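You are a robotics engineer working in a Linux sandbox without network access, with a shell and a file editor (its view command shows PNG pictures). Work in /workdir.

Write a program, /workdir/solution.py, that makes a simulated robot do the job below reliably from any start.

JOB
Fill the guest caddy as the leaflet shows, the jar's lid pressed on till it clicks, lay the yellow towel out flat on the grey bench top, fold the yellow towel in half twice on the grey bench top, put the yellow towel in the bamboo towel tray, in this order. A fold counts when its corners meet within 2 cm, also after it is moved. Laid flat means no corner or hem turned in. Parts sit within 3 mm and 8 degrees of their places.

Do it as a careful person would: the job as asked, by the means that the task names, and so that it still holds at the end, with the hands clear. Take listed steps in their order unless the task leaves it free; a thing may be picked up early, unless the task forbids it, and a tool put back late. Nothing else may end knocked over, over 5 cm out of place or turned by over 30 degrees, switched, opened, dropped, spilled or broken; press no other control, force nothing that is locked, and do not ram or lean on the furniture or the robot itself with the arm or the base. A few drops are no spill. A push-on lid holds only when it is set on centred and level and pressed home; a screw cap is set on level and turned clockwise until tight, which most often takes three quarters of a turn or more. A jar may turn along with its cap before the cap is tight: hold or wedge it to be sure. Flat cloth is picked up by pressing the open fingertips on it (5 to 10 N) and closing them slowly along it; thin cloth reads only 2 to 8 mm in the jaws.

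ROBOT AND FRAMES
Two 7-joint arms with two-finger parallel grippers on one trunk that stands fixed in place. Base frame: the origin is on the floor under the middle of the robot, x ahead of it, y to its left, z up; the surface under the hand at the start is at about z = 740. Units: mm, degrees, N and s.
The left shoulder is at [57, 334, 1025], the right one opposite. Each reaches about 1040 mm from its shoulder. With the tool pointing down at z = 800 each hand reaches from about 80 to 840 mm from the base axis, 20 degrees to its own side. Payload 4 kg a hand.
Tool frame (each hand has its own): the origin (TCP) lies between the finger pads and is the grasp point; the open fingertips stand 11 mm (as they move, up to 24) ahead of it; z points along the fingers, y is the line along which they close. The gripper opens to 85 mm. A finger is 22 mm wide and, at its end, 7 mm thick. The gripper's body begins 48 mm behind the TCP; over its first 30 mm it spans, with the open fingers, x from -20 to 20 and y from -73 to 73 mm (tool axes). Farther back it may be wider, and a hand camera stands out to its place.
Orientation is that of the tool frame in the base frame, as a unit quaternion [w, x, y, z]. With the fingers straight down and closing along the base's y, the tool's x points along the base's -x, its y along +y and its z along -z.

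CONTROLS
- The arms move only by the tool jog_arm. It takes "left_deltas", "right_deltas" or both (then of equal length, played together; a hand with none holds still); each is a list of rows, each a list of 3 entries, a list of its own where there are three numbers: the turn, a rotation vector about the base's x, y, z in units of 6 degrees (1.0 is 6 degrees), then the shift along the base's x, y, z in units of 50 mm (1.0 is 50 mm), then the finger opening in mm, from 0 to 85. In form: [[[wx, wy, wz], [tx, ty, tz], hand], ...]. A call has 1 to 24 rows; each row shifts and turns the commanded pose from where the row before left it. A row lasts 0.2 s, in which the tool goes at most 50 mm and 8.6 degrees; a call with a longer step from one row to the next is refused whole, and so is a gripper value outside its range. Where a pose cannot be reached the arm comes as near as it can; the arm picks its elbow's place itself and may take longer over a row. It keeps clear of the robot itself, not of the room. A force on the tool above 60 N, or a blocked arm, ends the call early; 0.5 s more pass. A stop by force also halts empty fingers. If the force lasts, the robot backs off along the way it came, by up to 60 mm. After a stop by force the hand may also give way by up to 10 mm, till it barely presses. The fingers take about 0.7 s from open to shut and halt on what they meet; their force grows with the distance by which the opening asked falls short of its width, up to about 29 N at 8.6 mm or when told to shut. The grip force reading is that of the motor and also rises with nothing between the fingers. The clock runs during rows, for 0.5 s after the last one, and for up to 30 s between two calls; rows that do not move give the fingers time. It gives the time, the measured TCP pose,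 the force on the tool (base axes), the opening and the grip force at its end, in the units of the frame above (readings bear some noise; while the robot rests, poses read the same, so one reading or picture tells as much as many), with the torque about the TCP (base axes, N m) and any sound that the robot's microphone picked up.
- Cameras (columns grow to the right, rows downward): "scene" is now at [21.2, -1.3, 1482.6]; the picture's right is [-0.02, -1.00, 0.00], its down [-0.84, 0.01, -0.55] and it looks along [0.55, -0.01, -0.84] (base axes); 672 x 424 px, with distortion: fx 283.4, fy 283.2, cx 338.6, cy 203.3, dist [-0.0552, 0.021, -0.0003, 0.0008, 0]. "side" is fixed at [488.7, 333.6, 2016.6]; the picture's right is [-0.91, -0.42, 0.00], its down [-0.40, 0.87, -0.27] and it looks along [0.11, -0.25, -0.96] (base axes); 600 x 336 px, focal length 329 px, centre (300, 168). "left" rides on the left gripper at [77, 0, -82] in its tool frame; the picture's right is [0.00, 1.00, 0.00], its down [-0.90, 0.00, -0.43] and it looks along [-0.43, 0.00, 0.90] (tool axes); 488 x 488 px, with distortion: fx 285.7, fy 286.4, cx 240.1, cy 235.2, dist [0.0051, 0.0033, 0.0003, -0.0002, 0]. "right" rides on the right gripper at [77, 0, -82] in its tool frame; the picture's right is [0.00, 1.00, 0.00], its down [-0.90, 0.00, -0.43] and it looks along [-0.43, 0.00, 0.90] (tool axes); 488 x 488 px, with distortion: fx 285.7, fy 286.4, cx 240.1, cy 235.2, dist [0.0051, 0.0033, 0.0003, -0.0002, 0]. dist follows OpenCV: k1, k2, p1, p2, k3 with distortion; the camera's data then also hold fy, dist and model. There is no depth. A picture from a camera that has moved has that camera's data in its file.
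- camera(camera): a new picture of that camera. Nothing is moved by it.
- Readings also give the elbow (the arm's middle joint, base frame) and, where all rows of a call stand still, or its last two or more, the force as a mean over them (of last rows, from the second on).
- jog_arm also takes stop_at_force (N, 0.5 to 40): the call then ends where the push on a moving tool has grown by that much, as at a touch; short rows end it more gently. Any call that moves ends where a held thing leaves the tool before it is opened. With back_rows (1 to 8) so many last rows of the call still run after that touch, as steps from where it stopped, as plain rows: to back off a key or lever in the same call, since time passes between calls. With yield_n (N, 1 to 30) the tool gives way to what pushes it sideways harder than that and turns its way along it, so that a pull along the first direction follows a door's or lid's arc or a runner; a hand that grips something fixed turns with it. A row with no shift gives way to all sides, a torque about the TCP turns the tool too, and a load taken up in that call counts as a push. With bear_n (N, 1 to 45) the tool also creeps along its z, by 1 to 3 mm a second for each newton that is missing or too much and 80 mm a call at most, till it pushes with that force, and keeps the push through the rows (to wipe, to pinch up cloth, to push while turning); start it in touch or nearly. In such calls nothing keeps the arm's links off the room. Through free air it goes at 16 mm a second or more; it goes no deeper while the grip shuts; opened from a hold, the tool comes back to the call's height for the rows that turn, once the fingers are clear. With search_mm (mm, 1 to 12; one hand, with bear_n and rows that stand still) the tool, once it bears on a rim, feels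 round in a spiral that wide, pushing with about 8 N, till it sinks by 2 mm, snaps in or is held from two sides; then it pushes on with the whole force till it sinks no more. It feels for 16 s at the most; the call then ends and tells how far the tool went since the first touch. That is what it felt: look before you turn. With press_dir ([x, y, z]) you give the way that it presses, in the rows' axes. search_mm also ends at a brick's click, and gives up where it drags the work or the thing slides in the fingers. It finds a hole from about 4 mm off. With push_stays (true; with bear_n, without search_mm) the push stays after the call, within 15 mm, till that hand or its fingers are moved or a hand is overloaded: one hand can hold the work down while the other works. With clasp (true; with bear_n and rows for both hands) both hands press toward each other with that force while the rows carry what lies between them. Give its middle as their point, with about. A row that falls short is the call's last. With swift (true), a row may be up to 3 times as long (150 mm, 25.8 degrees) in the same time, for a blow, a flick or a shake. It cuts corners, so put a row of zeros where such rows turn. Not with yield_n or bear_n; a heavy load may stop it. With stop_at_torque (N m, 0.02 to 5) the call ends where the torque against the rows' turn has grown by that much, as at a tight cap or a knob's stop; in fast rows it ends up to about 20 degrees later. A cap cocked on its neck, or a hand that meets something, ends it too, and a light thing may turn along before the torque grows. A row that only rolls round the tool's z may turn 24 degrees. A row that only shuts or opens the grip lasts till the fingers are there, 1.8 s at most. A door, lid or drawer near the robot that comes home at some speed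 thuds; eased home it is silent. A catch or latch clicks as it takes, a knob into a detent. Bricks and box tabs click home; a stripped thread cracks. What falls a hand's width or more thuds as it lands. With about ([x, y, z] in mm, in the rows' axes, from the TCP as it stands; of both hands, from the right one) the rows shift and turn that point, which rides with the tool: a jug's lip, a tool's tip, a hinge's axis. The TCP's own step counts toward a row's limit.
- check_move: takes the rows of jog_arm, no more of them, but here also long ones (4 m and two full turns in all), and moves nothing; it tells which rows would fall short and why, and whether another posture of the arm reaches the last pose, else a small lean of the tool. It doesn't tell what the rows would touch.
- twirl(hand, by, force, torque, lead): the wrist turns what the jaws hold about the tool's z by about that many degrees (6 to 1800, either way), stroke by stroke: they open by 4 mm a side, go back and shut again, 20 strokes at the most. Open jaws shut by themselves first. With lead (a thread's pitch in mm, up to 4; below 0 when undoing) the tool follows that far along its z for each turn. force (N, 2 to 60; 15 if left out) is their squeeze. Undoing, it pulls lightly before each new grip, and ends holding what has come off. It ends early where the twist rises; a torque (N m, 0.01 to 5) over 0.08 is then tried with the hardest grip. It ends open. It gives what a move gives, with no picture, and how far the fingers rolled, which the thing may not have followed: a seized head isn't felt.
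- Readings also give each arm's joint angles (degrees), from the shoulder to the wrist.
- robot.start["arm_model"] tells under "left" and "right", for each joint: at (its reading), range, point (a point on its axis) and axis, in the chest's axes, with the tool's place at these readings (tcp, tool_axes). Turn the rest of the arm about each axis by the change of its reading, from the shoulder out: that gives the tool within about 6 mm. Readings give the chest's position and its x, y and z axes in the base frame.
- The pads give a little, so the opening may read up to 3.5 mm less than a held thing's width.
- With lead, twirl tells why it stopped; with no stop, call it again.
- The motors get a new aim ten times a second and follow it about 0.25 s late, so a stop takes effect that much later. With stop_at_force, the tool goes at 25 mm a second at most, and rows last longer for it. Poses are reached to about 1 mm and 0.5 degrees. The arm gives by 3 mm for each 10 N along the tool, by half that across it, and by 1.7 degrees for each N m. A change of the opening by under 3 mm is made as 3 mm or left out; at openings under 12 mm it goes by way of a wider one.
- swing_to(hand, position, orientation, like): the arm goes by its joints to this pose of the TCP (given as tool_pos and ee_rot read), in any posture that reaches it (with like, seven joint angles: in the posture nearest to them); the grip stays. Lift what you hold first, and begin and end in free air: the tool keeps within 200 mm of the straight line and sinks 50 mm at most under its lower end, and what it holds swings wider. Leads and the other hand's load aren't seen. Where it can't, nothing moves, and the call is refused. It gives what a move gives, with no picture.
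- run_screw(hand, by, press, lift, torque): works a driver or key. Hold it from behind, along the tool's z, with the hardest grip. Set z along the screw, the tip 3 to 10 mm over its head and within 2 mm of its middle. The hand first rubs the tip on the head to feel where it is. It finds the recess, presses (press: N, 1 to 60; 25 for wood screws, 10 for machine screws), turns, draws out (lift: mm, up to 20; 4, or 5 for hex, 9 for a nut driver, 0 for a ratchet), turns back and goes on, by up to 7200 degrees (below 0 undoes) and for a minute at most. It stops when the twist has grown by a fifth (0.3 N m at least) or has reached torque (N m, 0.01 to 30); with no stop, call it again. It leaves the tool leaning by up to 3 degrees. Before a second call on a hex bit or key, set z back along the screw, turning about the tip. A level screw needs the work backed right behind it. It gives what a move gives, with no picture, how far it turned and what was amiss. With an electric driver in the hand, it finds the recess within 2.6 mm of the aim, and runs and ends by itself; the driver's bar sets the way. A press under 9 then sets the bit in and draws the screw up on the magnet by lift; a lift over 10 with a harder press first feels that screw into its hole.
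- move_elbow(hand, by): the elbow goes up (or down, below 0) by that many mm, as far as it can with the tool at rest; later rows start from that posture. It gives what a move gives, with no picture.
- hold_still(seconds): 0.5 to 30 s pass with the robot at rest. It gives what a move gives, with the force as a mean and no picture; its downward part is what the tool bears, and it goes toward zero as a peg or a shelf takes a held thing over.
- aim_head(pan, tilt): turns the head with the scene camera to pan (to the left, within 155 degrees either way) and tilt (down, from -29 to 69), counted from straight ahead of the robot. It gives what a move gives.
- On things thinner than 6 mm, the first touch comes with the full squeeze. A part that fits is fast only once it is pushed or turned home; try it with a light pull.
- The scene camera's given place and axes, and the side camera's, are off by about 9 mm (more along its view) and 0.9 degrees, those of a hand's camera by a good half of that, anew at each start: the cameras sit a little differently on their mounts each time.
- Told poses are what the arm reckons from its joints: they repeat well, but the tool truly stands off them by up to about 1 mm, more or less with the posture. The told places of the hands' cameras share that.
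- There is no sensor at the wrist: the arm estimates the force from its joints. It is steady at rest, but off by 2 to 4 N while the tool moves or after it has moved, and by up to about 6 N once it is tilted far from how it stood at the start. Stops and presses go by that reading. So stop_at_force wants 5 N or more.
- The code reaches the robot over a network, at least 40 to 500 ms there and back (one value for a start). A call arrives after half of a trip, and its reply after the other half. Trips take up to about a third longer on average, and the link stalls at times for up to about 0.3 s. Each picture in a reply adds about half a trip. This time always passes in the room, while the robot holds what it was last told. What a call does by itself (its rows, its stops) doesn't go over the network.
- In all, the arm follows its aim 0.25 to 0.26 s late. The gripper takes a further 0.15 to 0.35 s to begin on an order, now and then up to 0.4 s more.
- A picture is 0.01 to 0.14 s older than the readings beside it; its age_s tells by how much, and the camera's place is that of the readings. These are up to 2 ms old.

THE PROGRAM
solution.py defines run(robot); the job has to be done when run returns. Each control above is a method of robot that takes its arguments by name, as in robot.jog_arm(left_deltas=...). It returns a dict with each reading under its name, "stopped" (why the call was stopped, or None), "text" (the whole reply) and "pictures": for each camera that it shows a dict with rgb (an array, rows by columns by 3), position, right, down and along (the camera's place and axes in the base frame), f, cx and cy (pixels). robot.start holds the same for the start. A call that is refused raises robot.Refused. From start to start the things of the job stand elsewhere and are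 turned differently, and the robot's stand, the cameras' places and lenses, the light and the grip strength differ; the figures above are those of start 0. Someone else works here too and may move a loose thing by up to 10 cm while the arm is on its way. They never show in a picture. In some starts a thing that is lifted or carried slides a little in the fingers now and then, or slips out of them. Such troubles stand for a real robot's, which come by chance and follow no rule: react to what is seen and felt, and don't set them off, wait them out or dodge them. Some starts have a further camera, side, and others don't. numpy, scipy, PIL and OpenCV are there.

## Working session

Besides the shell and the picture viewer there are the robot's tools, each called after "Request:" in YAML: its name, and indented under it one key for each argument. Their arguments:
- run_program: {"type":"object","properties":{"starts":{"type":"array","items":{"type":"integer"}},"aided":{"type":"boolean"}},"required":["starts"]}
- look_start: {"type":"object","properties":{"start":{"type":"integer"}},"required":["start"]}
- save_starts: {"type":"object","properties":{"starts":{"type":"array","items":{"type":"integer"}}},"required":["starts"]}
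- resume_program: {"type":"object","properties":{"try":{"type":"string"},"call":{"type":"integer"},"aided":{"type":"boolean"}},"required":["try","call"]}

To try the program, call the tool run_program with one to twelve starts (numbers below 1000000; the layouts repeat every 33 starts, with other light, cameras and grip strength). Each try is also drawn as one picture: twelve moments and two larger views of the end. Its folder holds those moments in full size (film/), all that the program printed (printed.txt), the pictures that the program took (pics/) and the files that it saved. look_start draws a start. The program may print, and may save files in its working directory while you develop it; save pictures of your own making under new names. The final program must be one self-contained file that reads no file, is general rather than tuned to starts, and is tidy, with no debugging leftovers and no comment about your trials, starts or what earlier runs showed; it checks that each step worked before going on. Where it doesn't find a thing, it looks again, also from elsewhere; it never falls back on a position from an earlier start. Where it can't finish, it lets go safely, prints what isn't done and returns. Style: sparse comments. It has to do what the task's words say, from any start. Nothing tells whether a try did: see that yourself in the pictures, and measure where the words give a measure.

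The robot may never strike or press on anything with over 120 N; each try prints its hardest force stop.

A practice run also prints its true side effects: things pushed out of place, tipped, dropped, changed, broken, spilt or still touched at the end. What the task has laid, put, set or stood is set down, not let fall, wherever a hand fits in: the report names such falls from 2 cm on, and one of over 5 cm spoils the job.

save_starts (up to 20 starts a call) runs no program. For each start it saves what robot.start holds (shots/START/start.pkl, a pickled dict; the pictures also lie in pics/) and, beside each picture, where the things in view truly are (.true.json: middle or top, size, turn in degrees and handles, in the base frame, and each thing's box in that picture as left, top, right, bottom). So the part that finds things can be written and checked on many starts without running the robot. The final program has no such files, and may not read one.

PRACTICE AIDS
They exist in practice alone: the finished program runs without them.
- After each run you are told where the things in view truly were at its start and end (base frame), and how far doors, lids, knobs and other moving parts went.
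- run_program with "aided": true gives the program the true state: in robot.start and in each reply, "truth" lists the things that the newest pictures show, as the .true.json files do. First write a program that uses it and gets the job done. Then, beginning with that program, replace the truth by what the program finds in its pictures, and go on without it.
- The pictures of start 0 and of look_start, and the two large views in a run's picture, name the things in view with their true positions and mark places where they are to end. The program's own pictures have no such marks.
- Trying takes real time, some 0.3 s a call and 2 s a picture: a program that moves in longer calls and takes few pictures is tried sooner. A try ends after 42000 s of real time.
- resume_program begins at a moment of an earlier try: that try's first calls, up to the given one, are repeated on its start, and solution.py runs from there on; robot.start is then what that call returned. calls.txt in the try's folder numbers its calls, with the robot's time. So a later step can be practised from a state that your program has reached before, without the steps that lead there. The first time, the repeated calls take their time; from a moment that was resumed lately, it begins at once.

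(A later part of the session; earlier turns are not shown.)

```bash
cd /workdir; wc -l dev/p*.py; cat dev/p55_towel.py
```

```text
   508 dev/p10_core.py
   144 dev/p20_vision.py
    21 dev/p25_bench.py
   261 dev/p30_parts.py
   428 dev/p35_caddy.py
   131 dev/p40_outline.py
   191 dev/p50_cloth.py
   375 dev/p55_towel.py
     8 dev/p90_main.py
    17 dev/pick.py
     6 dev/prof.py
  2090 total


# ---------------------------------------------------------------- the towel

HEM_RANGE = 35.0, 140.0
SKEW, FOLD_TILT, BERTH_YAW = 34.0, 48.0, -36.0
HALVED_DEPTH = 198.0


class TowelWork(Fingers):
    def __init__(self, rig, caddy):
        super().__init__(rig)
        self.caddy, (self.left, self.right) = caddy, rig.hands
        self.tray = self.lane = self.tip = None
        rig.obstacles = [(FULL_CADDY, caddy)]

    @property
    def bench(self):
        return self.rig.bench

    def at(self, x, y):
        """A point so far in from the bench's front edge and to the left of the free lane's middle."""
        return vec(self.bench.front + x, self.lane + y)

    # ---- looking

    def find_tray(self):
        places = [self.bench.at(*place) for place in ((420, -420), (300, -380), (400, -250))]
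        for place in ([self.tray.p] if self.tray else []) + places:
            view = self.right.look_at(place, -40, 0, 400)
            sighting = search(BAMBOO, [view], standing(0, 0, self.bench.z))
            report("tray", BAMBOO, sighting)
            if sighting.good and sighting.seen > 0.8:
                self.tray = standing(*sighting.pose.p, wrap(sighting.pose.yaw, 180))
                return view
        raise Trouble("the towel tray was not found")

    def prepare(self):
        """Finds the tray and picks the lane between it and the caddy."""
        self.left.park()
        view = self.find_tray()
        low, high = self.tray.apply(BAMBOO.points)[:, 1].max(), self.caddy.apply(CADDY.points)[:, 1].min()
        self.lane = min((low + high) / 2, low + TOWEL_SHORT / 2 + 60)
        self.rig.resurvey([view, self.glance(self.right, self.at(280, 15), -90, 470)])

    def glance(self, hand, centre, yaw, height):
        eye = vec(centre, self.bench.z + height)
        poses = [hand.eased(Pose(eye + back * unit(self.at(250, 0) - centre) @ np.eye(2, 3) - 15 * toward(yaw), facing(yaw + aside, -8)))
                 for back in (0, 70, 140) for aside in (0, 25, -25, 50, -50)]
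        hand.travel(next((pose for pose in poses if hand.route(pose)[0] < 6), poses[0]), grip=85)
        view = hand.look()
        view.hide(self.caddy.apply(FULL_CADDY.solids[1]))
        return view

    def survey(self, hand, centre, yaw, height, thickness=3.0, whole=True, hidden=None):
        """The towel's outline; more pictures are taken where it is missing or runs out of sight."""
        views, elsewhere = [], [self.at(*place) for place in ((380, 100), (200, -200), (150, 200))]
        while True:
            views.append(self.glance(hand, centre, yaw, height))
            if hidden is not None:
                views[-1].hide(hidden, 6)
            outline = see_towel(views, self.bench, self.bench.z + thickness, [self.tray.apply(BAMBOO.points), self.caddy.apply(FULL_CADDY.points)])
            note(views[-1], outline)
            if outline is None:
                if not elsewhere:
                    raise Trouble("the towel was not found")
                centre, height = elsewhere.pop(0), 400
            elif whole and outline.blind.any() and len(views) < 3:
                centre = (outline.rim[outline.blind].mean(0) * 2 + outline.middle) / 3
            else:
                return outline

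    def measure(self, centre, yaw, height, thickness):
        """The outline of a folded towel that lies clear of the tray."""
        return self.survey(self.right, centre, yaw, height, thickness, whole=False, hidden=self.tray.apply(BAMBOO.points))

    # ---- laying it flat

    def abreast(self, stations, span, inward, y=0.0):
        """A path for two corners side by side; inward is the left one's, and the right one's mirrors it."""
        return lambda hold: [hold.pinch.spot(self.at(x, y + hold.hand.side * (span + more) / 2), height, hold.hand.side * inward)
                             for x, height, more in stations]

    @staticmethod
    def on_corner(corner, creased):
        """The pinches that may take a corner, best first."""
        sides = (-1, 1) if norm(corner.sides[0]) > min(60, norm(corner.sides[1])) else (1, -1)
        return [Pinch.across(corner)] * creased + [Pinch.on_hem(corner, side) for side in sides]

    def take_corner(self, hand, path, corners):
        try:
            self.pinch(path, *[{hand: pinch} for corner in corners for pinch in self.on_corner(corner, True)], tries=1)
        except Missed:
            self.release(hand)
            self.pinch(path, *[{hand: pinch} for corner in corners for pinch in self.on_corner(corner, False)])

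    def trail(self, corners):
        """Lifts the towel by one of the corners and lays it in a line behind the right hand; gives the opposite corner."""
        end = vec(self.bench.front + 100, self.bench.middle - 470)
        lines = [heading(self.bench.at(x, 0)[:2] - end) for x in range(150, 400, 20)]
        line = max(lines, key=lambda line: min(norm(end + 540 * flat(line) - self.caddy.p[:2]), 190) + line / 90)

        def path(hold):
            return [Spot(hold.pinch.p, 150, hold.pinch.along),
                    *[hold.pinch.spot(end + run * flat(line), height, line) for run, height in ((490, 500), (255, 255), (30, 30), (0, 14))]]

        self.take_corner(self.right, path, corners)
        for again in (False, True):
            self.carry(path, slice(again, 2), step=40)
            if again:
                self.shake(45 * Z)
            self.rig.wait(1)
            self.carry(path, slice(2, None))
            held, seen = self.holds[self.right].place, self.survey(self.left, end + 390 * flat(line), 70, 330, whole=False)
            tip = max(seen.corners, key=lambda c: norm(c.p - held), default=None)
            report("tip", tip and (tip.p, round(tip.angle), round(norm(tip.p - held))))
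            if tip and norm(tip.p - held) > 380:
                return tip
            self.tip = tip and tip.p
            self.left.park()
        raise Trouble("the towel was not held by a corner")

    def lay_diagonal(self, tip):
        """With one corner held, takes the opposite one and lays the diagonal so that the other two show."""
        span = np.hypot(TOWEL_SHORT, TOWEL_LONG) - 12
        path = self.abreast([(220, 200, -20), (280, 310, -15), (280, 310, 0), (440, 270, 0), (400, 205, 0), (300, 170, 0),
                             (230, 150, 0), (100, 35, 0), (70, 14, 0)], span, -90, -20)
        self.take_corner(self.left, path, [tip])
        self.carry(path, slice(2))
        self.carry(self.abreast([(280, 310, 45)], span, -90, -20), step=3, stop_at_force=5)
        report("span", norm(self.holds[self.left].place - self.holds[self.right].place))
        self.carry(path, slice(2, 3))
        self.shake(45 * Z)
        self.carry(path, slice(3, 4))
        self.rig.wait(1)
        self.carry(path, slice(4, None), step=25)

    def lay_flat(self, pinches, away, shaken=False):
        """Hangs the towel by a short hem and lays it down along the lane."""
        stations = ([(200, 200, -25), (80, 420, -15), (30, 400, -4), (65, 335, -4), (420, 60, -4), (495, 14, -4)] if away else
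                    [(250, 220, -25), (470, 410, -15), (505, 395, -4), (475, 335, -4), (125, 60, -4), (55, 14, -4)])
        path = self.abreast(stations, TOWEL_SHORT, -135 if away else -45)
        self.pinch(path, pinches)
        self.carry(path, slice(2))
        if shaken:
            self.shake(35 * Z)
        self.carry(path, slice(2, 3))
        self.rig.wait(1)
        self.carry(path, slice(3, None), step=25)
        self.release(*self.rig.hands)

    def open_up(self, outline, attempt):
        """From any heap to a towel that lies roughly flat."""
        def promise(corner):
            if self.tip is not None:
                return -norm(corner.p - self.tip)
            return norm(corner.p - outline.middle) - 2 * max(0, abs(corner.angle - 85) - 15)

        corners = sorted(outline.corners, key=promise, reverse=True)
        if not corners:
            raise Trouble("the towel shows no corner")
        self.tip = None
        tip = self.trail((corners[attempt % min(2, len(corners)):] + corners)[:3])
        self.tip = None
        self.lay_diagonal(tip)
        self.release(self.right)
        outline = self.survey(self.right, self.at(220, -20), -60, 400, whole=False)
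        self.lay_flat({self.right: self.on_peak(outline, self.holds[self.left].place)}, away=True)

    @staticmethod
    def on_peak(outline, held):
        """The pinch for the other end of the short hem that is held, whose tip may be tucked under."""
        peaks = [c for c in outline.corners if 215 < norm(c.p - held) < 310 and abs(c.angle - 90) < 25 and c.p[0] > held[0] + 100]
        report("peaks", [c.p - held for c in peaks])
        if peaks:
            return Pinch.on_hem(max(peaks, key=lambda c: c.p[1]), 1)
        rim = outline.rim[(np.abs(np.linalg.norm(outline.rim - held, axis=1) - 255) < 65) & (outline.rim[:, 0] > held[0] + 100)]
        if not len(rim):
            raise Trouble("no third corner showed")
        tip = rim[(rim @ flat(15)).argmax()]
        blunt = Corner(tip, heading(held - tip) + 45, 90, None)
        tucked = np.clip(275 - norm(tip - held), 0, 50)
        report("blunt", tip - held)
        return Pinch.on_hem(blunt, 1)._replace(corner=blunt._replace(p=tip + tucked * unit(tip - held)))

    def lay_again(self, hems):
        a, b = max(hems, key=lambda hem: min(norm(hem[0].sides[1]), norm(hem[1].sides[0])))
        away = a.p[1] < b.p[1]
        first, second = (self.right, self.left) if away else (self.left, self.right)
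        self.lay_flat({first: Pinch.on_hem(a, 1), second: Pinch.on_hem(b, -1)}, away, shaken=True)

    def smooth(self, quad):
        """Drags the towel by its near or its far corners, whichever have more room; that pulls it straight."""
        near = quad.points[:, 0].mean() > self.bench.front + np.mean(HEM_RANGE) + TOWEL_LONG / 2 - 10
        x = HEM_RANGE[0] + 24 if near else HEM_RANGE[1] + TOWEL_LONG - 24
        strokes = {}
        for hand, i in zip(self.rig.hands, (1, 2) if near else (0, 3)):
            inward = quad.corners[i].inward if quad.corners[i] else quad.yaw + 225 + 90 * i
            strokes[hand] = quad.points[i] + 34 * flat(inward), self.at(x, hand.side * (TOWEL_SHORT / 2 - 21))
        self.drag(strokes)

    def spread(self):
        """Works on the towel till it lies flat in the lane; gives its corners."""
        smoothed = laid = opened = 0
        for _ in range(14):
            self.left.park()
            outline = self.survey(self.right, self.at(280, 15), -90, 470)
            quad = outline.quad()
            slack = np.array([TOWEL_LONG, TOWEL_SHORT] * 2) - quad.sides
            astray = quad.points.mean(0) - self.at(np.mean(HEM_RANGE) + TOWEL_LONG / 2, 0)
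            report("quad", quad.points.round().astype(int).tolist(), [int(bool(c)) for c in quad.corners], round(quad.gap), slack.round(), astray.round(), round(quad.yaw), round(outline.area / TOWEL_LONG / TOWEL_SHORT, 2))
            if (all(quad.corners) and quad.gap < 7 + smoothed and slack.max() < 4 + 1.5 * smoothed and slack.min() > -15
                    and (np.abs(astray) < [75, 30]).all() and abs(quad.yaw) < 8):
                return quad
            try:
                if outline.area > 0.84 * TOWEL_LONG * TOWEL_SHORT and quad.sides[::2].mean() > 330 and smoothed < 1 + 2 * all(quad.corners):
                    smoothed += 1
                    self.smooth(quad)
                elif outline.short_hems() and laid < 2:
                    smoothed, laid = 0, laid + 1
                    self.lay_again(outline.short_hems())
                else:
                    smoothed, laid, opened = 0, 0, opened + 1
                    self.open_up(outline, (opened - 1) // 2)
            except Trouble as trouble:
                report("Trouble", trouble)
                self.let_go()
        raise Trouble("the towel could not be laid flat")

    def let_go(self):
        """Lowers whatever is held onto the bench and opens the fingers."""
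        full = [hold for hand, hold in self.holds.items() if hand.grip == 0 and hand.opening > THINNEST]
        if full:
            middle = np.mean([hold.place for hold in full], axis=0)
            aloft = max(hold.hand.pose.p[2] for hold in full) > self.bench.z + 80
            aside = (np.clip(middle, self.at(150, -50), self.at(250, 50)) - middle) * aloft
            self.rig.move({hold.hand: [hold.pose(Spot(hold.place + aside, 25, heading(hold.along)))] for hold in full},
                          may_stop=True, roughly=True)
        if self.holds:
            self.release(*self.holds)

    # ---- folding

    def first_fold(self, quad, berth):
        """Pinches and path that lift the towel by its middle and lay it down halved, with its hems at the berth.

        The skew of the pinches sets the upper leaf a little to the left, which the second fold takes back."""
        left, right = quad.points[:2].mean(0), quad.points[2:].mean(0)
        across = unit(left - right)
        yaw, half = heading(across) - 90, norm(left - right) / 2 - 13
        pinches = {hand: Pinch(middle - 15 * hand.side * across, yaw + SKEW, 3, 56, follow=False)
                   for hand, middle in zip(self.rig.hands, (left, right))}
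        stations = ((-25, 205, 65, 12), (-25, 175, 65, 12), (35, 160, 65, 5), (75, 140, 65, 0), (115, 85, 50, 0), (177, 14, 35, 0),
                    (197, 22, 35, 0), (217, 60, 35, 0))

        def path(hold):
            side = hold.hand.side * half
            between = (hold.pinch.p - side * across + berth.p[:2]) / 2 + side * flat((yaw + berth.yaw) / 2 + 90)
            return [Spot(hold.pinch.p, 70, yaw), Spot(hold.pinch.p, 205, yaw), Spot(between, 215, (yaw + berth.yaw) / 2, 30),
                    *[Spot(berth.apply([ahead, 0, 0])[:2] + side * flat(berth.yaw + lag + 90), height, berth.yaw + lag, tilt)
                      for ahead, height, tilt, lag in stations]]

        return pinches, path

    def second_fold(self, start, goal):
        """Pinches and path that carry the near right corner, and the edge behind it, over onto the goal."""
        along = heading(goal - start)
        ahead, behind = flat(along), flat(along - 90)
        insets = {self.left: 15, self.right: HALVED_DEPTH - 30}
        pinches = {hand: Pinch(start + 32 * ahead + inset * behind, along, 6, 78, 5) for hand, inset in insets.items()}
        stations = ((220, 35, 0, 0), (158, 100, 0, 0), (128, 92, 0.8, 0), (82, 45, 1, 3), (70, 20, 1, 3),
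                    (44, 74, 1, 3), (19, 87, 1, 3), (38, 170, 0.4, 3))

        def path(hold):
            near = hold.hand is self.left
            return [Spot(goal - short * ahead + (insets[hold.hand] + aside) * behind, height + 8 * (not near), along, tilt * FOLD_TILT * near)
                    for short, height, tilt, aside in stations]

        return pinches, path

    def halve(self, quad):
        berth = standing(*self.bench.at(135, -125), BERTH_YAW)
        pinches, path = self.first_fold(quad, berth)
        self.pinch(path, pinches)
        self.carry(path, slice(4), step=30)
        self.rig.wait(1)
        self.carry(path, slice(4, 9), step=16)
        self.rig.play({hand: [(hand.pose, 24)] for hand in pinches})
        self.carry(path, slice(9, None), step=15)
        self.withdraw(*pinches)
        self.left.park()
        return self.measure(berth.apply([95, 0, 0])[:2], BERTH_YAW - 90, 330, 7).quad(BERTH_YAW)

    def quarter(self, quad, width):
        """Folds the halved towel, whose leaves are that wide, to the left."""
        end, start = quad.points[1:3]
        goal = start + unit(end - start) * (norm(end - start) + width) / 2
        pinches, path = self.second_fold(start, goal)
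        self.pinch(path, pinches)
        self.carry(path, slice(2), step=20)
        self.carry(path, slice(2, 3), step=20)
        self.carry(path, slice(3, 5), step=15)
        # The leading finger stays while the other one draws back, then sweeps the turned-up edge over.
        self.rig.play({hand: [(hand.pose.shifted(-hold.along * (opening / 2 - 6) + Z * max(0, hold.along[2] * (opening - 12))), opening)
                              for opening in (24, 36, 48, 60, 70, 70, 70, 70)] for hand, hold in self.holds.items()})
        ahead = vec(unit(end - start), 0)
        self.rig.move({hand: [hand.eased(hand.pose.shifted(run * ahead + rise * Z)) for run, rise in ((45, 32), (70, 45))]
                       for hand in pinches}, step=8)
        self.carry(path, slice(7, None))
        self.holds.clear()
        self.left.park()
        return self.measure((goal * 3 + start) / 4 + 95 * flat(quad.yaw), quad.yaw - 50, 230, 12).quad(quad.yaw)

    # ---- putting it away

    def bring_to_tray(self, quad):
        """Slides the folded towel in front of the tray."""
        start, goal = quad.points.mean(0), self.tray.apply([-270, 0, 0])[:2]
        goal[0] = max(goal[0], self.bench.front + 125)
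        corner = vec(goal[0], min(start[1], goal[1] + 260))
        self.slide(self.right, start, quad.yaw, [((start + corner) / 2, (quad.yaw + self.tray.yaw) / 2),
                                                 *[(corner + t * (goal - corner), self.tray.yaw) for t in (0, 0.33, 0.67, 1)]], 16)
        return self.measure(goal + (10, 0), -30, 230, 12).quad(self.tray.yaw)

    def put_away(self, quad):
        """Takes the folded towel by its far edge and draws it over the rim into the tray."""
        edge, back = quad.points[::3].mean(0), quad.yaw + 180

        def path(_):
            return [Spot(edge + 50 * flat(back), 48, back),
                    *[Spot(self.tray.apply([x, 0, 0])[:2], height, self.tray.yaw + 180)
                      for x, height in ((-170, 100), (-97, 115), (-42, 112), (3, 78), (42, 48), (60, 30))]]

        self.pinch(path, {self.right: Pinch(edge + 25 * flat(back), back, 12, 66, 11)})
        self.carry(path, slice(3), step=15)
        self.carry(path, slice(3, None), step=12)
        self.release(self.right)

    def in_tray(self):
        """How far the towel reaches out over the rim of the tray."""
        self.tray = self.sight_tray(self.glance(self.right, self.tray.p[:2], -40, 300))
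        outline = self.survey(self.right, self.tray.p[:2], -40, 300, 26)
        local = self.tray.inverse().apply(np.c_[outline.rim, np.full(len(outline.rim), self.bench.z)])[:, :2]
        report("in tray", local.min(0), local.max(0))
        return (np.abs(local) - BAMBOO.size[:2]).max()

    def sight_tray(self, view):
        sighting = fit(BAMBOO, self.tray, [view], [10, 10, 0, 0, 0, 4], (16, 12, 9, 6, 4, 3, 2, 1.5))
        report("tray", BAMBOO, sighting)
        return sighting.pose if sighting.support > 0.5 else self.tray

    def fold(self):
        quad = self.spread()
        score("flat")
        halved = self.halve(quad)
        show("fold1", halved)
        if np.abs(halved.sides - [HALVED_DEPTH, TOWEL_SHORT] * 2).max() > 45:
            raise Trouble("the first fold went wrong")
        folded = self.quarter(halved, quad.sides[1::2].mean())
        show("fold2", folded)
        if np.abs(folded.sides - [HALVED_DEPTH, TOWEL_SHORT / 2] * 2).max() > 45:
            raise Trouble("the second fold went wrong")
        return folded

    def finish(self):
        persist(self.prepare, 2)
        folded = persist(self.fold, 3, self.let_go)
        self.find_tray()
        quad = self.bring_to_tray(folded)
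        show("slid", quad)
        self.put_away(quad)
        beyond = self.in_tray()
        score("tray")
        if beyond > 8:
            raise Trouble("the towel is not all in the tray")
```

```bash
cd /workdir; cat dev/p50_cloth.py dev/p40_outline.py
```

```text
# ---------------------------------------------------------------- handling cloth

LEANS = {0: 0, 16: 1.6, -16: 1.6, 30: 3, -30: 3}
HOVER = 130.0
THINNEST, THICKEST = 2.2, 24.0
Spot = namedtuple("Spot", "p height along tilt", defaults=(0.0,))


class Missed(Trouble):
    """The fingers shut on nothing."""


def flat(degrees):
    return toward(degrees)[:2]


class Pinch(namedtuple("Pinch", "p along thickness opening dip follow force corner", defaults=(3.0, 52.0, 0.0, True, 10.0, None))):
    """Fingers that close on the line along, which points into the cloth; the outer one may dip to the bench beside it."""

    @classmethod
    def on_hem(cls, corner, side):
        """A flat layer only gathers along a hem; side is -1 for the one clockwise of the corner's middle line."""
        along = corner.inward + side * corner.angle / 2
        return cls(corner.p + 31 * flat(along) + 11 * flat(along - 90 * side), along, corner=corner)

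    @classmethod
    def across(cls, corner):
        """A corner that is creased already gathers across its middle line."""
        depth = np.clip(28 / np.tan(np.radians(corner.angle / 2)), 26, 60)
        return cls(corner.p + depth * flat(corner.inward), corner.inward + 90, 3, 36, 0, False, 7, corner)

    def spot(self, corner, height, inward):
        """Where the fingertips are when the pinched corner is at a place."""
        turned = inward - self.corner.inward
        return Spot(corner + turn(Z, turned)[:2, :2] @ (self.p - self.corner.p), height, self.along + turned)

    @property
    def sweep(self):
        """The hand follows its outer finger, so that the inner one keeps the rest of the towel in place."""
        return toward(self.along) * self.follow * (self.opening / 2 - 4)


class Hold:
    """A pinch, with the side that the hand faces and its lean about the closing line."""

    def __init__(self, hand, pinch, twist, lean):
        self.hand, self.pinch, self.twist, self.lean = hand, pinch, twist, lean
        down = self.pose(Spot(pinch.p, pinch.thickness + 2, pinch.along), level=pinch.opening > 0)
        R = turn(toward(pinch.along + 90), -np.degrees(pinch.dip / (pinch.opening + 7))) @ down.R
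        self.down = Pose(down.apply([0, 0, 24]) - 24 * R[:, 2] - pinch.dip / 2 * Z, R)

    def pose(self, spot, level=False):
        """The tool's pose with the fingertips at a spot; its tilt leans the wrist ahead."""
        R = turn(toward(spot.along + 90), spot.tilt) @ facing(spot.along + self.twist, self.lean)
        tips = vec(spot.p, self.hand.rig.bench.z + spot.height)
        pose = self.hand.eased(Pose(tips - 24 * R[:, 2], R), R[:, 1] if level else None)
        return pose.shifted(Z * 11 * np.abs(pose.R[2, :2]).sum())

    @property
    def place(self):
        return self.hand.pose.apply([0, 0, 24])[:2]

    @property
    def along(self):
        return self.hand.pose.R[:, 1] * -np.sign(self.twist)


class Fingers:
    """Pinches, carries and drags cloth. A path is a function that gives the spots for a hold."""

    def __init__(self, rig):
        self.rig, self.holds = rig, {}

    def plan(self, pinches, path):
        """The cost of the best holds for the pinches, and those holds with their poses."""
        @functools.cache
        def option(hand, twist, lean):
            if hand in pinches:
                hold = Hold(hand, pinches[hand], twist, lean)
                poses = [hand.eased(hold.down.shifted(HOVER * Z)), hold.down, *map(hold.pose, path(hold))]
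                strain, q, _ = hand.route(poses[0], poses[1:], heed=len(pinches) == 1)
            else:
                hold, q = self.holds[hand], hand.joints
                poses = [hand.pose, hand.pose, *map(hold.pose, path(hold))]
                track = hand.chain.follow(q, poses)
                strain = min(hand.strain(track), 9) if track else np.inf
            return strain, hold, poses, strain < 10 and [hand.chain.body(q) for q in hand.chain.stations(q, poses)]

        hands = [hand for hand in self.rig.hands[::-1] if hand in pinches or hand in self.holds]
        manners = [((twist, lean), cost) for twist in (90, -90) for lean, cost in LEANS.items()]
        choices = itertools.product(*[manners if hand in pinches else [((0, 0), 0)] for hand in hands])
        best, chosen = np.inf, None
        for choice in sorted(choices, key=lambda choice: sum(cost for _, cost in choice)):
            cost = sum(cost for _, cost in choice)
            if cost >= best:
                break
            options = [option(hand, *manner) for hand, (manner, _) in zip(hands, choice)]
            if all(bodies for *_, bodies in options):
                gap = min(map(apart, options[0][3], options[1][3])) if len(hands) == 2 else np.inf
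                cost += sum(strain for strain, *_ in options) + max(0, 30 - gap) / 5
                if gap > 12 and cost < best:
                    best, chosen = cost, [(hold, poses) for _, hold, poses, _ in options if hold.hand in pinches]
        return best, chosen

    def reach(self, path, *choices):
        """Sets the fingers down for the first choice of pinches that comes easily, else for the best one."""
        best, chosen = np.inf, None
        for rank, pinches in enumerate(choices):
            if best > 4 + 3 * rank:
                cost, holds = self.plan(pinches, path)
                if cost + 3 * rank < best:
                    best, chosen = cost + 3 * rank, holds
        if chosen is None:
            raise Trouble("the towel cannot be taken there")
        report("plan", round(best, 1), [(h.hand.name, h.twist, h.lean, h.pinch.opening, h.pinch.p) for h, _ in chosen])
        for hold, poses in chosen:
            other = self.rig.other(hold.hand)
            if other not in self.holds and hold.hand.route(poses[0], poses[1:])[0] >= 10:
                other.park()
            hold.hand.travel(poses[0], poses[1:], grip=hold.pinch.opening)
            self.holds[hold.hand] = hold
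        self.rig.move({hold.hand: [hold.down.shifted(30 * Z), hold.down] for hold, _ in chosen}, step=25)
        return [hold for hold, _ in chosen]

    def pinch(self, path, *choices, tries=2):
        holds = self.reach(path, *choices)
        steps, force = np.linspace(0, 1, 8), holds[0].pinch.force
        for attempt in range(tries):
            for hold in holds if attempt else ():
                hold.hand.shift(15 * Z, grip=10)
                hold.hand.move(hold.down.shifted(15 * Z), grip=hold.pinch.opening)
                hold.hand.move(hold.down)
            self.rig.play({hold.hand: [(hold.hand.pose, hold.pinch.opening)] * 3 for hold in holds}, bear_n=force, **PRESS)
            self.rig.play({hold.hand: [(hold.hand.pose.shifted(went * hold.pinch.sweep), hold.pinch.opening * (1 - shut))
                                       for went, shut in zip([0, *steps, 1], [*steps, 1, 1])] for hold in holds},
                          bear_n=force, **PRESS)
            if self.rig.stopped:
                self.rig.play({hold.hand: [(hold.hand.pose, hold.hand.opening * (1 - shut)) for shut in (*steps, 1)]
                               for hold in holds}, bear_n=force, **PRESS)
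            report("pinched", [hold.hand.opening for hold in holds])
            if any(hold.hand.opening > THICKEST for hold in holds):
                self.release(*self.holds)
                raise Trouble("the pinch caught something else than the towel")
            holds = [hold for hold in holds if hold.hand.opening < THINNEST]
            if not holds:
                return
        raise Missed("the pinch caught no cloth")

    def carry(self, path, part=slice(None), step=35, **options):
        self.rig.move({hand: [hold.pose(spot) for spot in path(hold)[part]] for hand, hold in self.holds.items()},
                      step=step, **options)

    def shake(self, by):
        self.rig.play({hand: [(hand.pose.shifted(sign * by), 0) for sign in (1, -1, 1, -1, 0)] for hand in self.holds}, swift=True)

    def release(self, *hands):
        """Undoes the pinch, so that the gathered cloth unrolls outward."""
        holds = [self.holds[hand] for hand in hands]
        ends = {hold: hold.hand.eased(hold.hand.pose.shifted(-norm(hold.pinch.sweep) * unit(hold.along * [1, 1, 0]))) for hold in holds}
        self.rig.play({hold.hand: [(hold.hand.pose.blend(end, t), 16 + t * (hold.pinch.opening - 16)) for t in np.linspace(0, 1, 6)]
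                       for hold, end in ends.items()})
        self.withdraw(*hands)

    def withdraw(self, *hands):
        for hand in hands:
            self.holds.pop(hand, None)
        self.rig.move({hand: [hand.pose.shifted(30 * Z), hand.eased(hand.pose.shifted(HOVER * Z))] for hand in hands}, roughly=True)

    def drag(self, strokes, thickness=3.0):
        """Presses shut fingers on the cloth and slides it from one point to another."""
        def path(hold):
            return [Spot(p, thickness + 2, 0) for p in np.linspace(*strokes[hold.hand], 4)[1:]]

        self.reach(path, {hand: Pinch(start, 0, thickness, 0) for hand, (start, _) in strokes.items()})
        self.carry(path, step=10, bear_n=5, **PRESS)
        self.withdraw(*strokes)

    def slide(self, hand, start, along, stations, thickness):
        """Presses open fingers on a folded cloth and slides it through stations of place and heading."""
        height = thickness - 8

        def path(_):
            return [Spot(place, height, turned) for place, turned in stations]

        hold, = self.reach(path, {hand: Pinch(start, along, thickness, 72, follow=False)})
        hand.stay(6, bear_n=7, **PRESS)
        height = hand.pose.p[2] - hold.down.p[2] + thickness + 2
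        self.carry(path, step=12, bear_n=5, **PRESS)
        self.withdraw(hand)


# ---------------------------------------------------------------- seeing the towel

TOWEL_SHORT, TOWEL_LONG = 294.0, 392.0
Corner = namedtuple("Corner", "p inward angle sides")


class Quad(namedtuple("Quad", "points corners gap")):
    """Far left, near left, near right and far right; corners has None where the outline has no square one."""

    @property
    def sides(self):
        """Lengths of the left, near, right and far side."""
        return np.linalg.norm(np.roll(self.points, -1, 0) - self.points, axis=1)

    @property
    def yaw(self):
        return heading(self.points[0] - self.points[1] + self.points[3] - self.points[2])


def yellowness(rgb, grey):
    """Above 1 for the towel, below 1 for wood; glare pales them both."""
    r, g, b = np.moveaxis(rgb / grey, -1, 0)
    return (np.minimum(r, g) - b) / (np.maximum(r, g) + 0.08) / np.interp(rgb[..., 0], [190, 245], [0.41, 0.315])


def fit_line(points):
    middle = points.mean(0)
    along = np.linalg.svd(points - middle, full_matrices=False)[2][0]
    return middle, along * np.sign(along @ (points[-1] - points[0]))


def cross(a, b):
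    return a[..., 0] * b[..., 1] - a[..., 1] * b[..., 0]


def meet(first, second):
    (p, u), (q, v) = first, second
    return p + u * cross(q - p, v) / cross(u, v)


def see_towel(views, bench, z, wooden, cell=1.5):
    """The outline of the largest yellow patch, laid on a level plane; near wooden things it has to be more yellow."""
    grid = Grid(bench.front - 60, bench.front + BENCH_DEPTH - 60, bench.right, bench.left, cell)
    score, seen = np.zeros(grid.shape), np.zeros(grid.shape, bool)
    doubtful = np.uint8(grid.points(z)[..., 0] < bench.front + 5)
    for view in views:
        rgb, valid = view.plan(grid, z)
        fresh = valid & ~seen
        score[fresh] = yellowness(rgb[fresh], view.grey(bench))
        seen |= valid
        eye = view.camera().p
        for points in wooden:
            shadow = eye + (points - eye) * (z - eye[2]) / (points[:, 2:] - eye[2])
            hull = cv2.convexHull(np.int32((shadow[:, :2] - grid.origin)[:, ::-1] / cell))
            cv2.polylines(cv2.fillPoly(doubtful, [hull], 1), [hull], True, 1, round(30 / cell))
    core = cv2.morphologyEx(np.uint8(score > 0.65 + 0.35 * doubtful), cv2.MORPH_OPEN, np.ones((3, 3)))
    count, labels = cv2.connectedComponents(cv2.dilate(core, np.ones((5, 5))) & (score > 0.6))
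    weight = np.bincount(labels[(core > 0) & (score > 1)], minlength=count)
    if weight.max() * cell ** 2 < 2500:
        return None
    mask = (labels == weight.argmax()).astype(np.uint8)
    cells = max(cv2.findContours(mask, cv2.RETR_EXTERNAL, cv2.CHAIN_APPROX_NONE)[0], key=len)[:, 0, ::-1]
    blind = cv2.dilate((~seen).astype(np.uint8), np.ones((7, 7)), borderValue=1)[tuple(cells.T)] > 0
    return Outline(gaussian_filter1d(grid.place(cells), 1.2, axis=0, mode="wrap"), blind)


class Outline:
    """The towel's silhouette as an anticlockwise rim with a point at each millimetre; blind marks where sight ends."""

    def __init__(self, rim, blind):
        run = np.cumsum(np.linalg.norm(rim - np.roll(rim, 1, 0), axis=1))
        marks = np.arange(run[0], run[-1])
        self.rim = np.c_[np.interp(marks, run, rim[:, 0]), np.interp(marks, run, rim[:, 1])]
        self.blind = np.interp(marks, run, blind) > 0
        if cross(self.rim, np.roll(self.rim, -1, 0)).sum() < 0:
            self.rim, self.blind = self.rim[::-1], self.blind[::-1]
        slices = cross(self.rim, np.roll(self.rim, -1, 0)) / 2
        self.area = slices.sum()
        self.middle = slices @ (self.rim + np.roll(self.rim, -1, 0)) / (3 * self.area)
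        self.corners = self.find_corners()

    def depth(self, point):
        """How far inside the silhouette a point lies."""
        return cv2.pointPolygonTest(self.rim.astype(np.float32), tuple(map(float, point[:2])), True)

    def straight_run(self, start, way):
        """The rim points from one of them on, as far as they keep to a line."""
        order = (start + way * np.arange(min(450, len(self.rim) // 2))) % len(self.rim)
        points, end = self.rim[order], 20
        while end + 5 < len(points) and not self.blind[order[end:end + 5]].any():
            chord = unit(points[end + 5] - points[3])
            if np.abs(cross(points[3:end + 5] - points[3], chord)).max() > 2.5 + end / 70:
                break
            end += 5
        return points[3:end]

    def find_corners(self):
        back, ahead = np.roll(self.rim, 20, 0) - self.rim, np.roll(self.rim, -20, 0) - self.rim
        angles = np.degrees(np.arctan2(cross(ahead, back), (ahead * back).sum(1))) % 360
        sharpest = minimum_filter1d(angles, 31, mode="wrap")
        clear = ~maximum_filter1d(self.blind, 41, mode="wrap")
        corners = []
        for i in np.flatnonzero((angles == sharpest) & (angles < 140) & clear):
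            runs = [self.straight_run(i, way) for way in (1, -1)]
            (_, u), (_, v) = lines = [fit_line(run[:50]) for run in runs]
            tip = meet(*lines) if abs(cross(u, v)) > 0.3 else self.rim[i]
            tip = tip if norm(tip - self.rim[i]) < 8 else self.rim[i]
            angle = np.degrees(np.arccos(np.clip(u @ v, -1, 1)))
            corners.append(Corner(tip, heading(u + v), angle, [run[-1] - tip for run in runs]))
        return corners

    def quad(self, yaw=0.0):
        box = cv2.boxPoints(cv2.minAreaRect(self.rim.astype(np.float32)))
        yaw += wrap(heading(box[1] - box[0]) - yaw, 90)
        points, corners = [], []
        for outward in yaw + np.array([45, 135, 225, 315]):
            tip = self.rim[(self.rim @ toward(outward)[:2]).argmax()]
            corner = next((c for c in self.corners if norm(c.p - tip) < 10 and abs(c.angle - 90) < 20), None)
            points.append(corner.p if corner else tip)
            corners.append(corner)
        polygon = np.float32(points)
        gap = max(abs(cv2.pointPolygonTest(polygon, tuple(p), True)) for p in self.rim[::4].tolist())
        return Quad(np.array(points), corners, np.inf if self.blind.any() else gap)

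    def short_hems(self):
        """Pairs of square corners with a short hem between them, which runs anticlockwise."""
        square = [c for c in self.corners if abs(c.angle - 90) < 18]
        return [(a, b) for a, b in itertools.permutations(square, 2) if -30 < norm(b.p - a.p) - TOWEL_SHORT < 12
                and abs(wrap(heading(b.p - a.p) - a.inward + 45)) < 15 and abs(wrap(heading(a.p - b.p) - b.inward - 45)) < 15]
```

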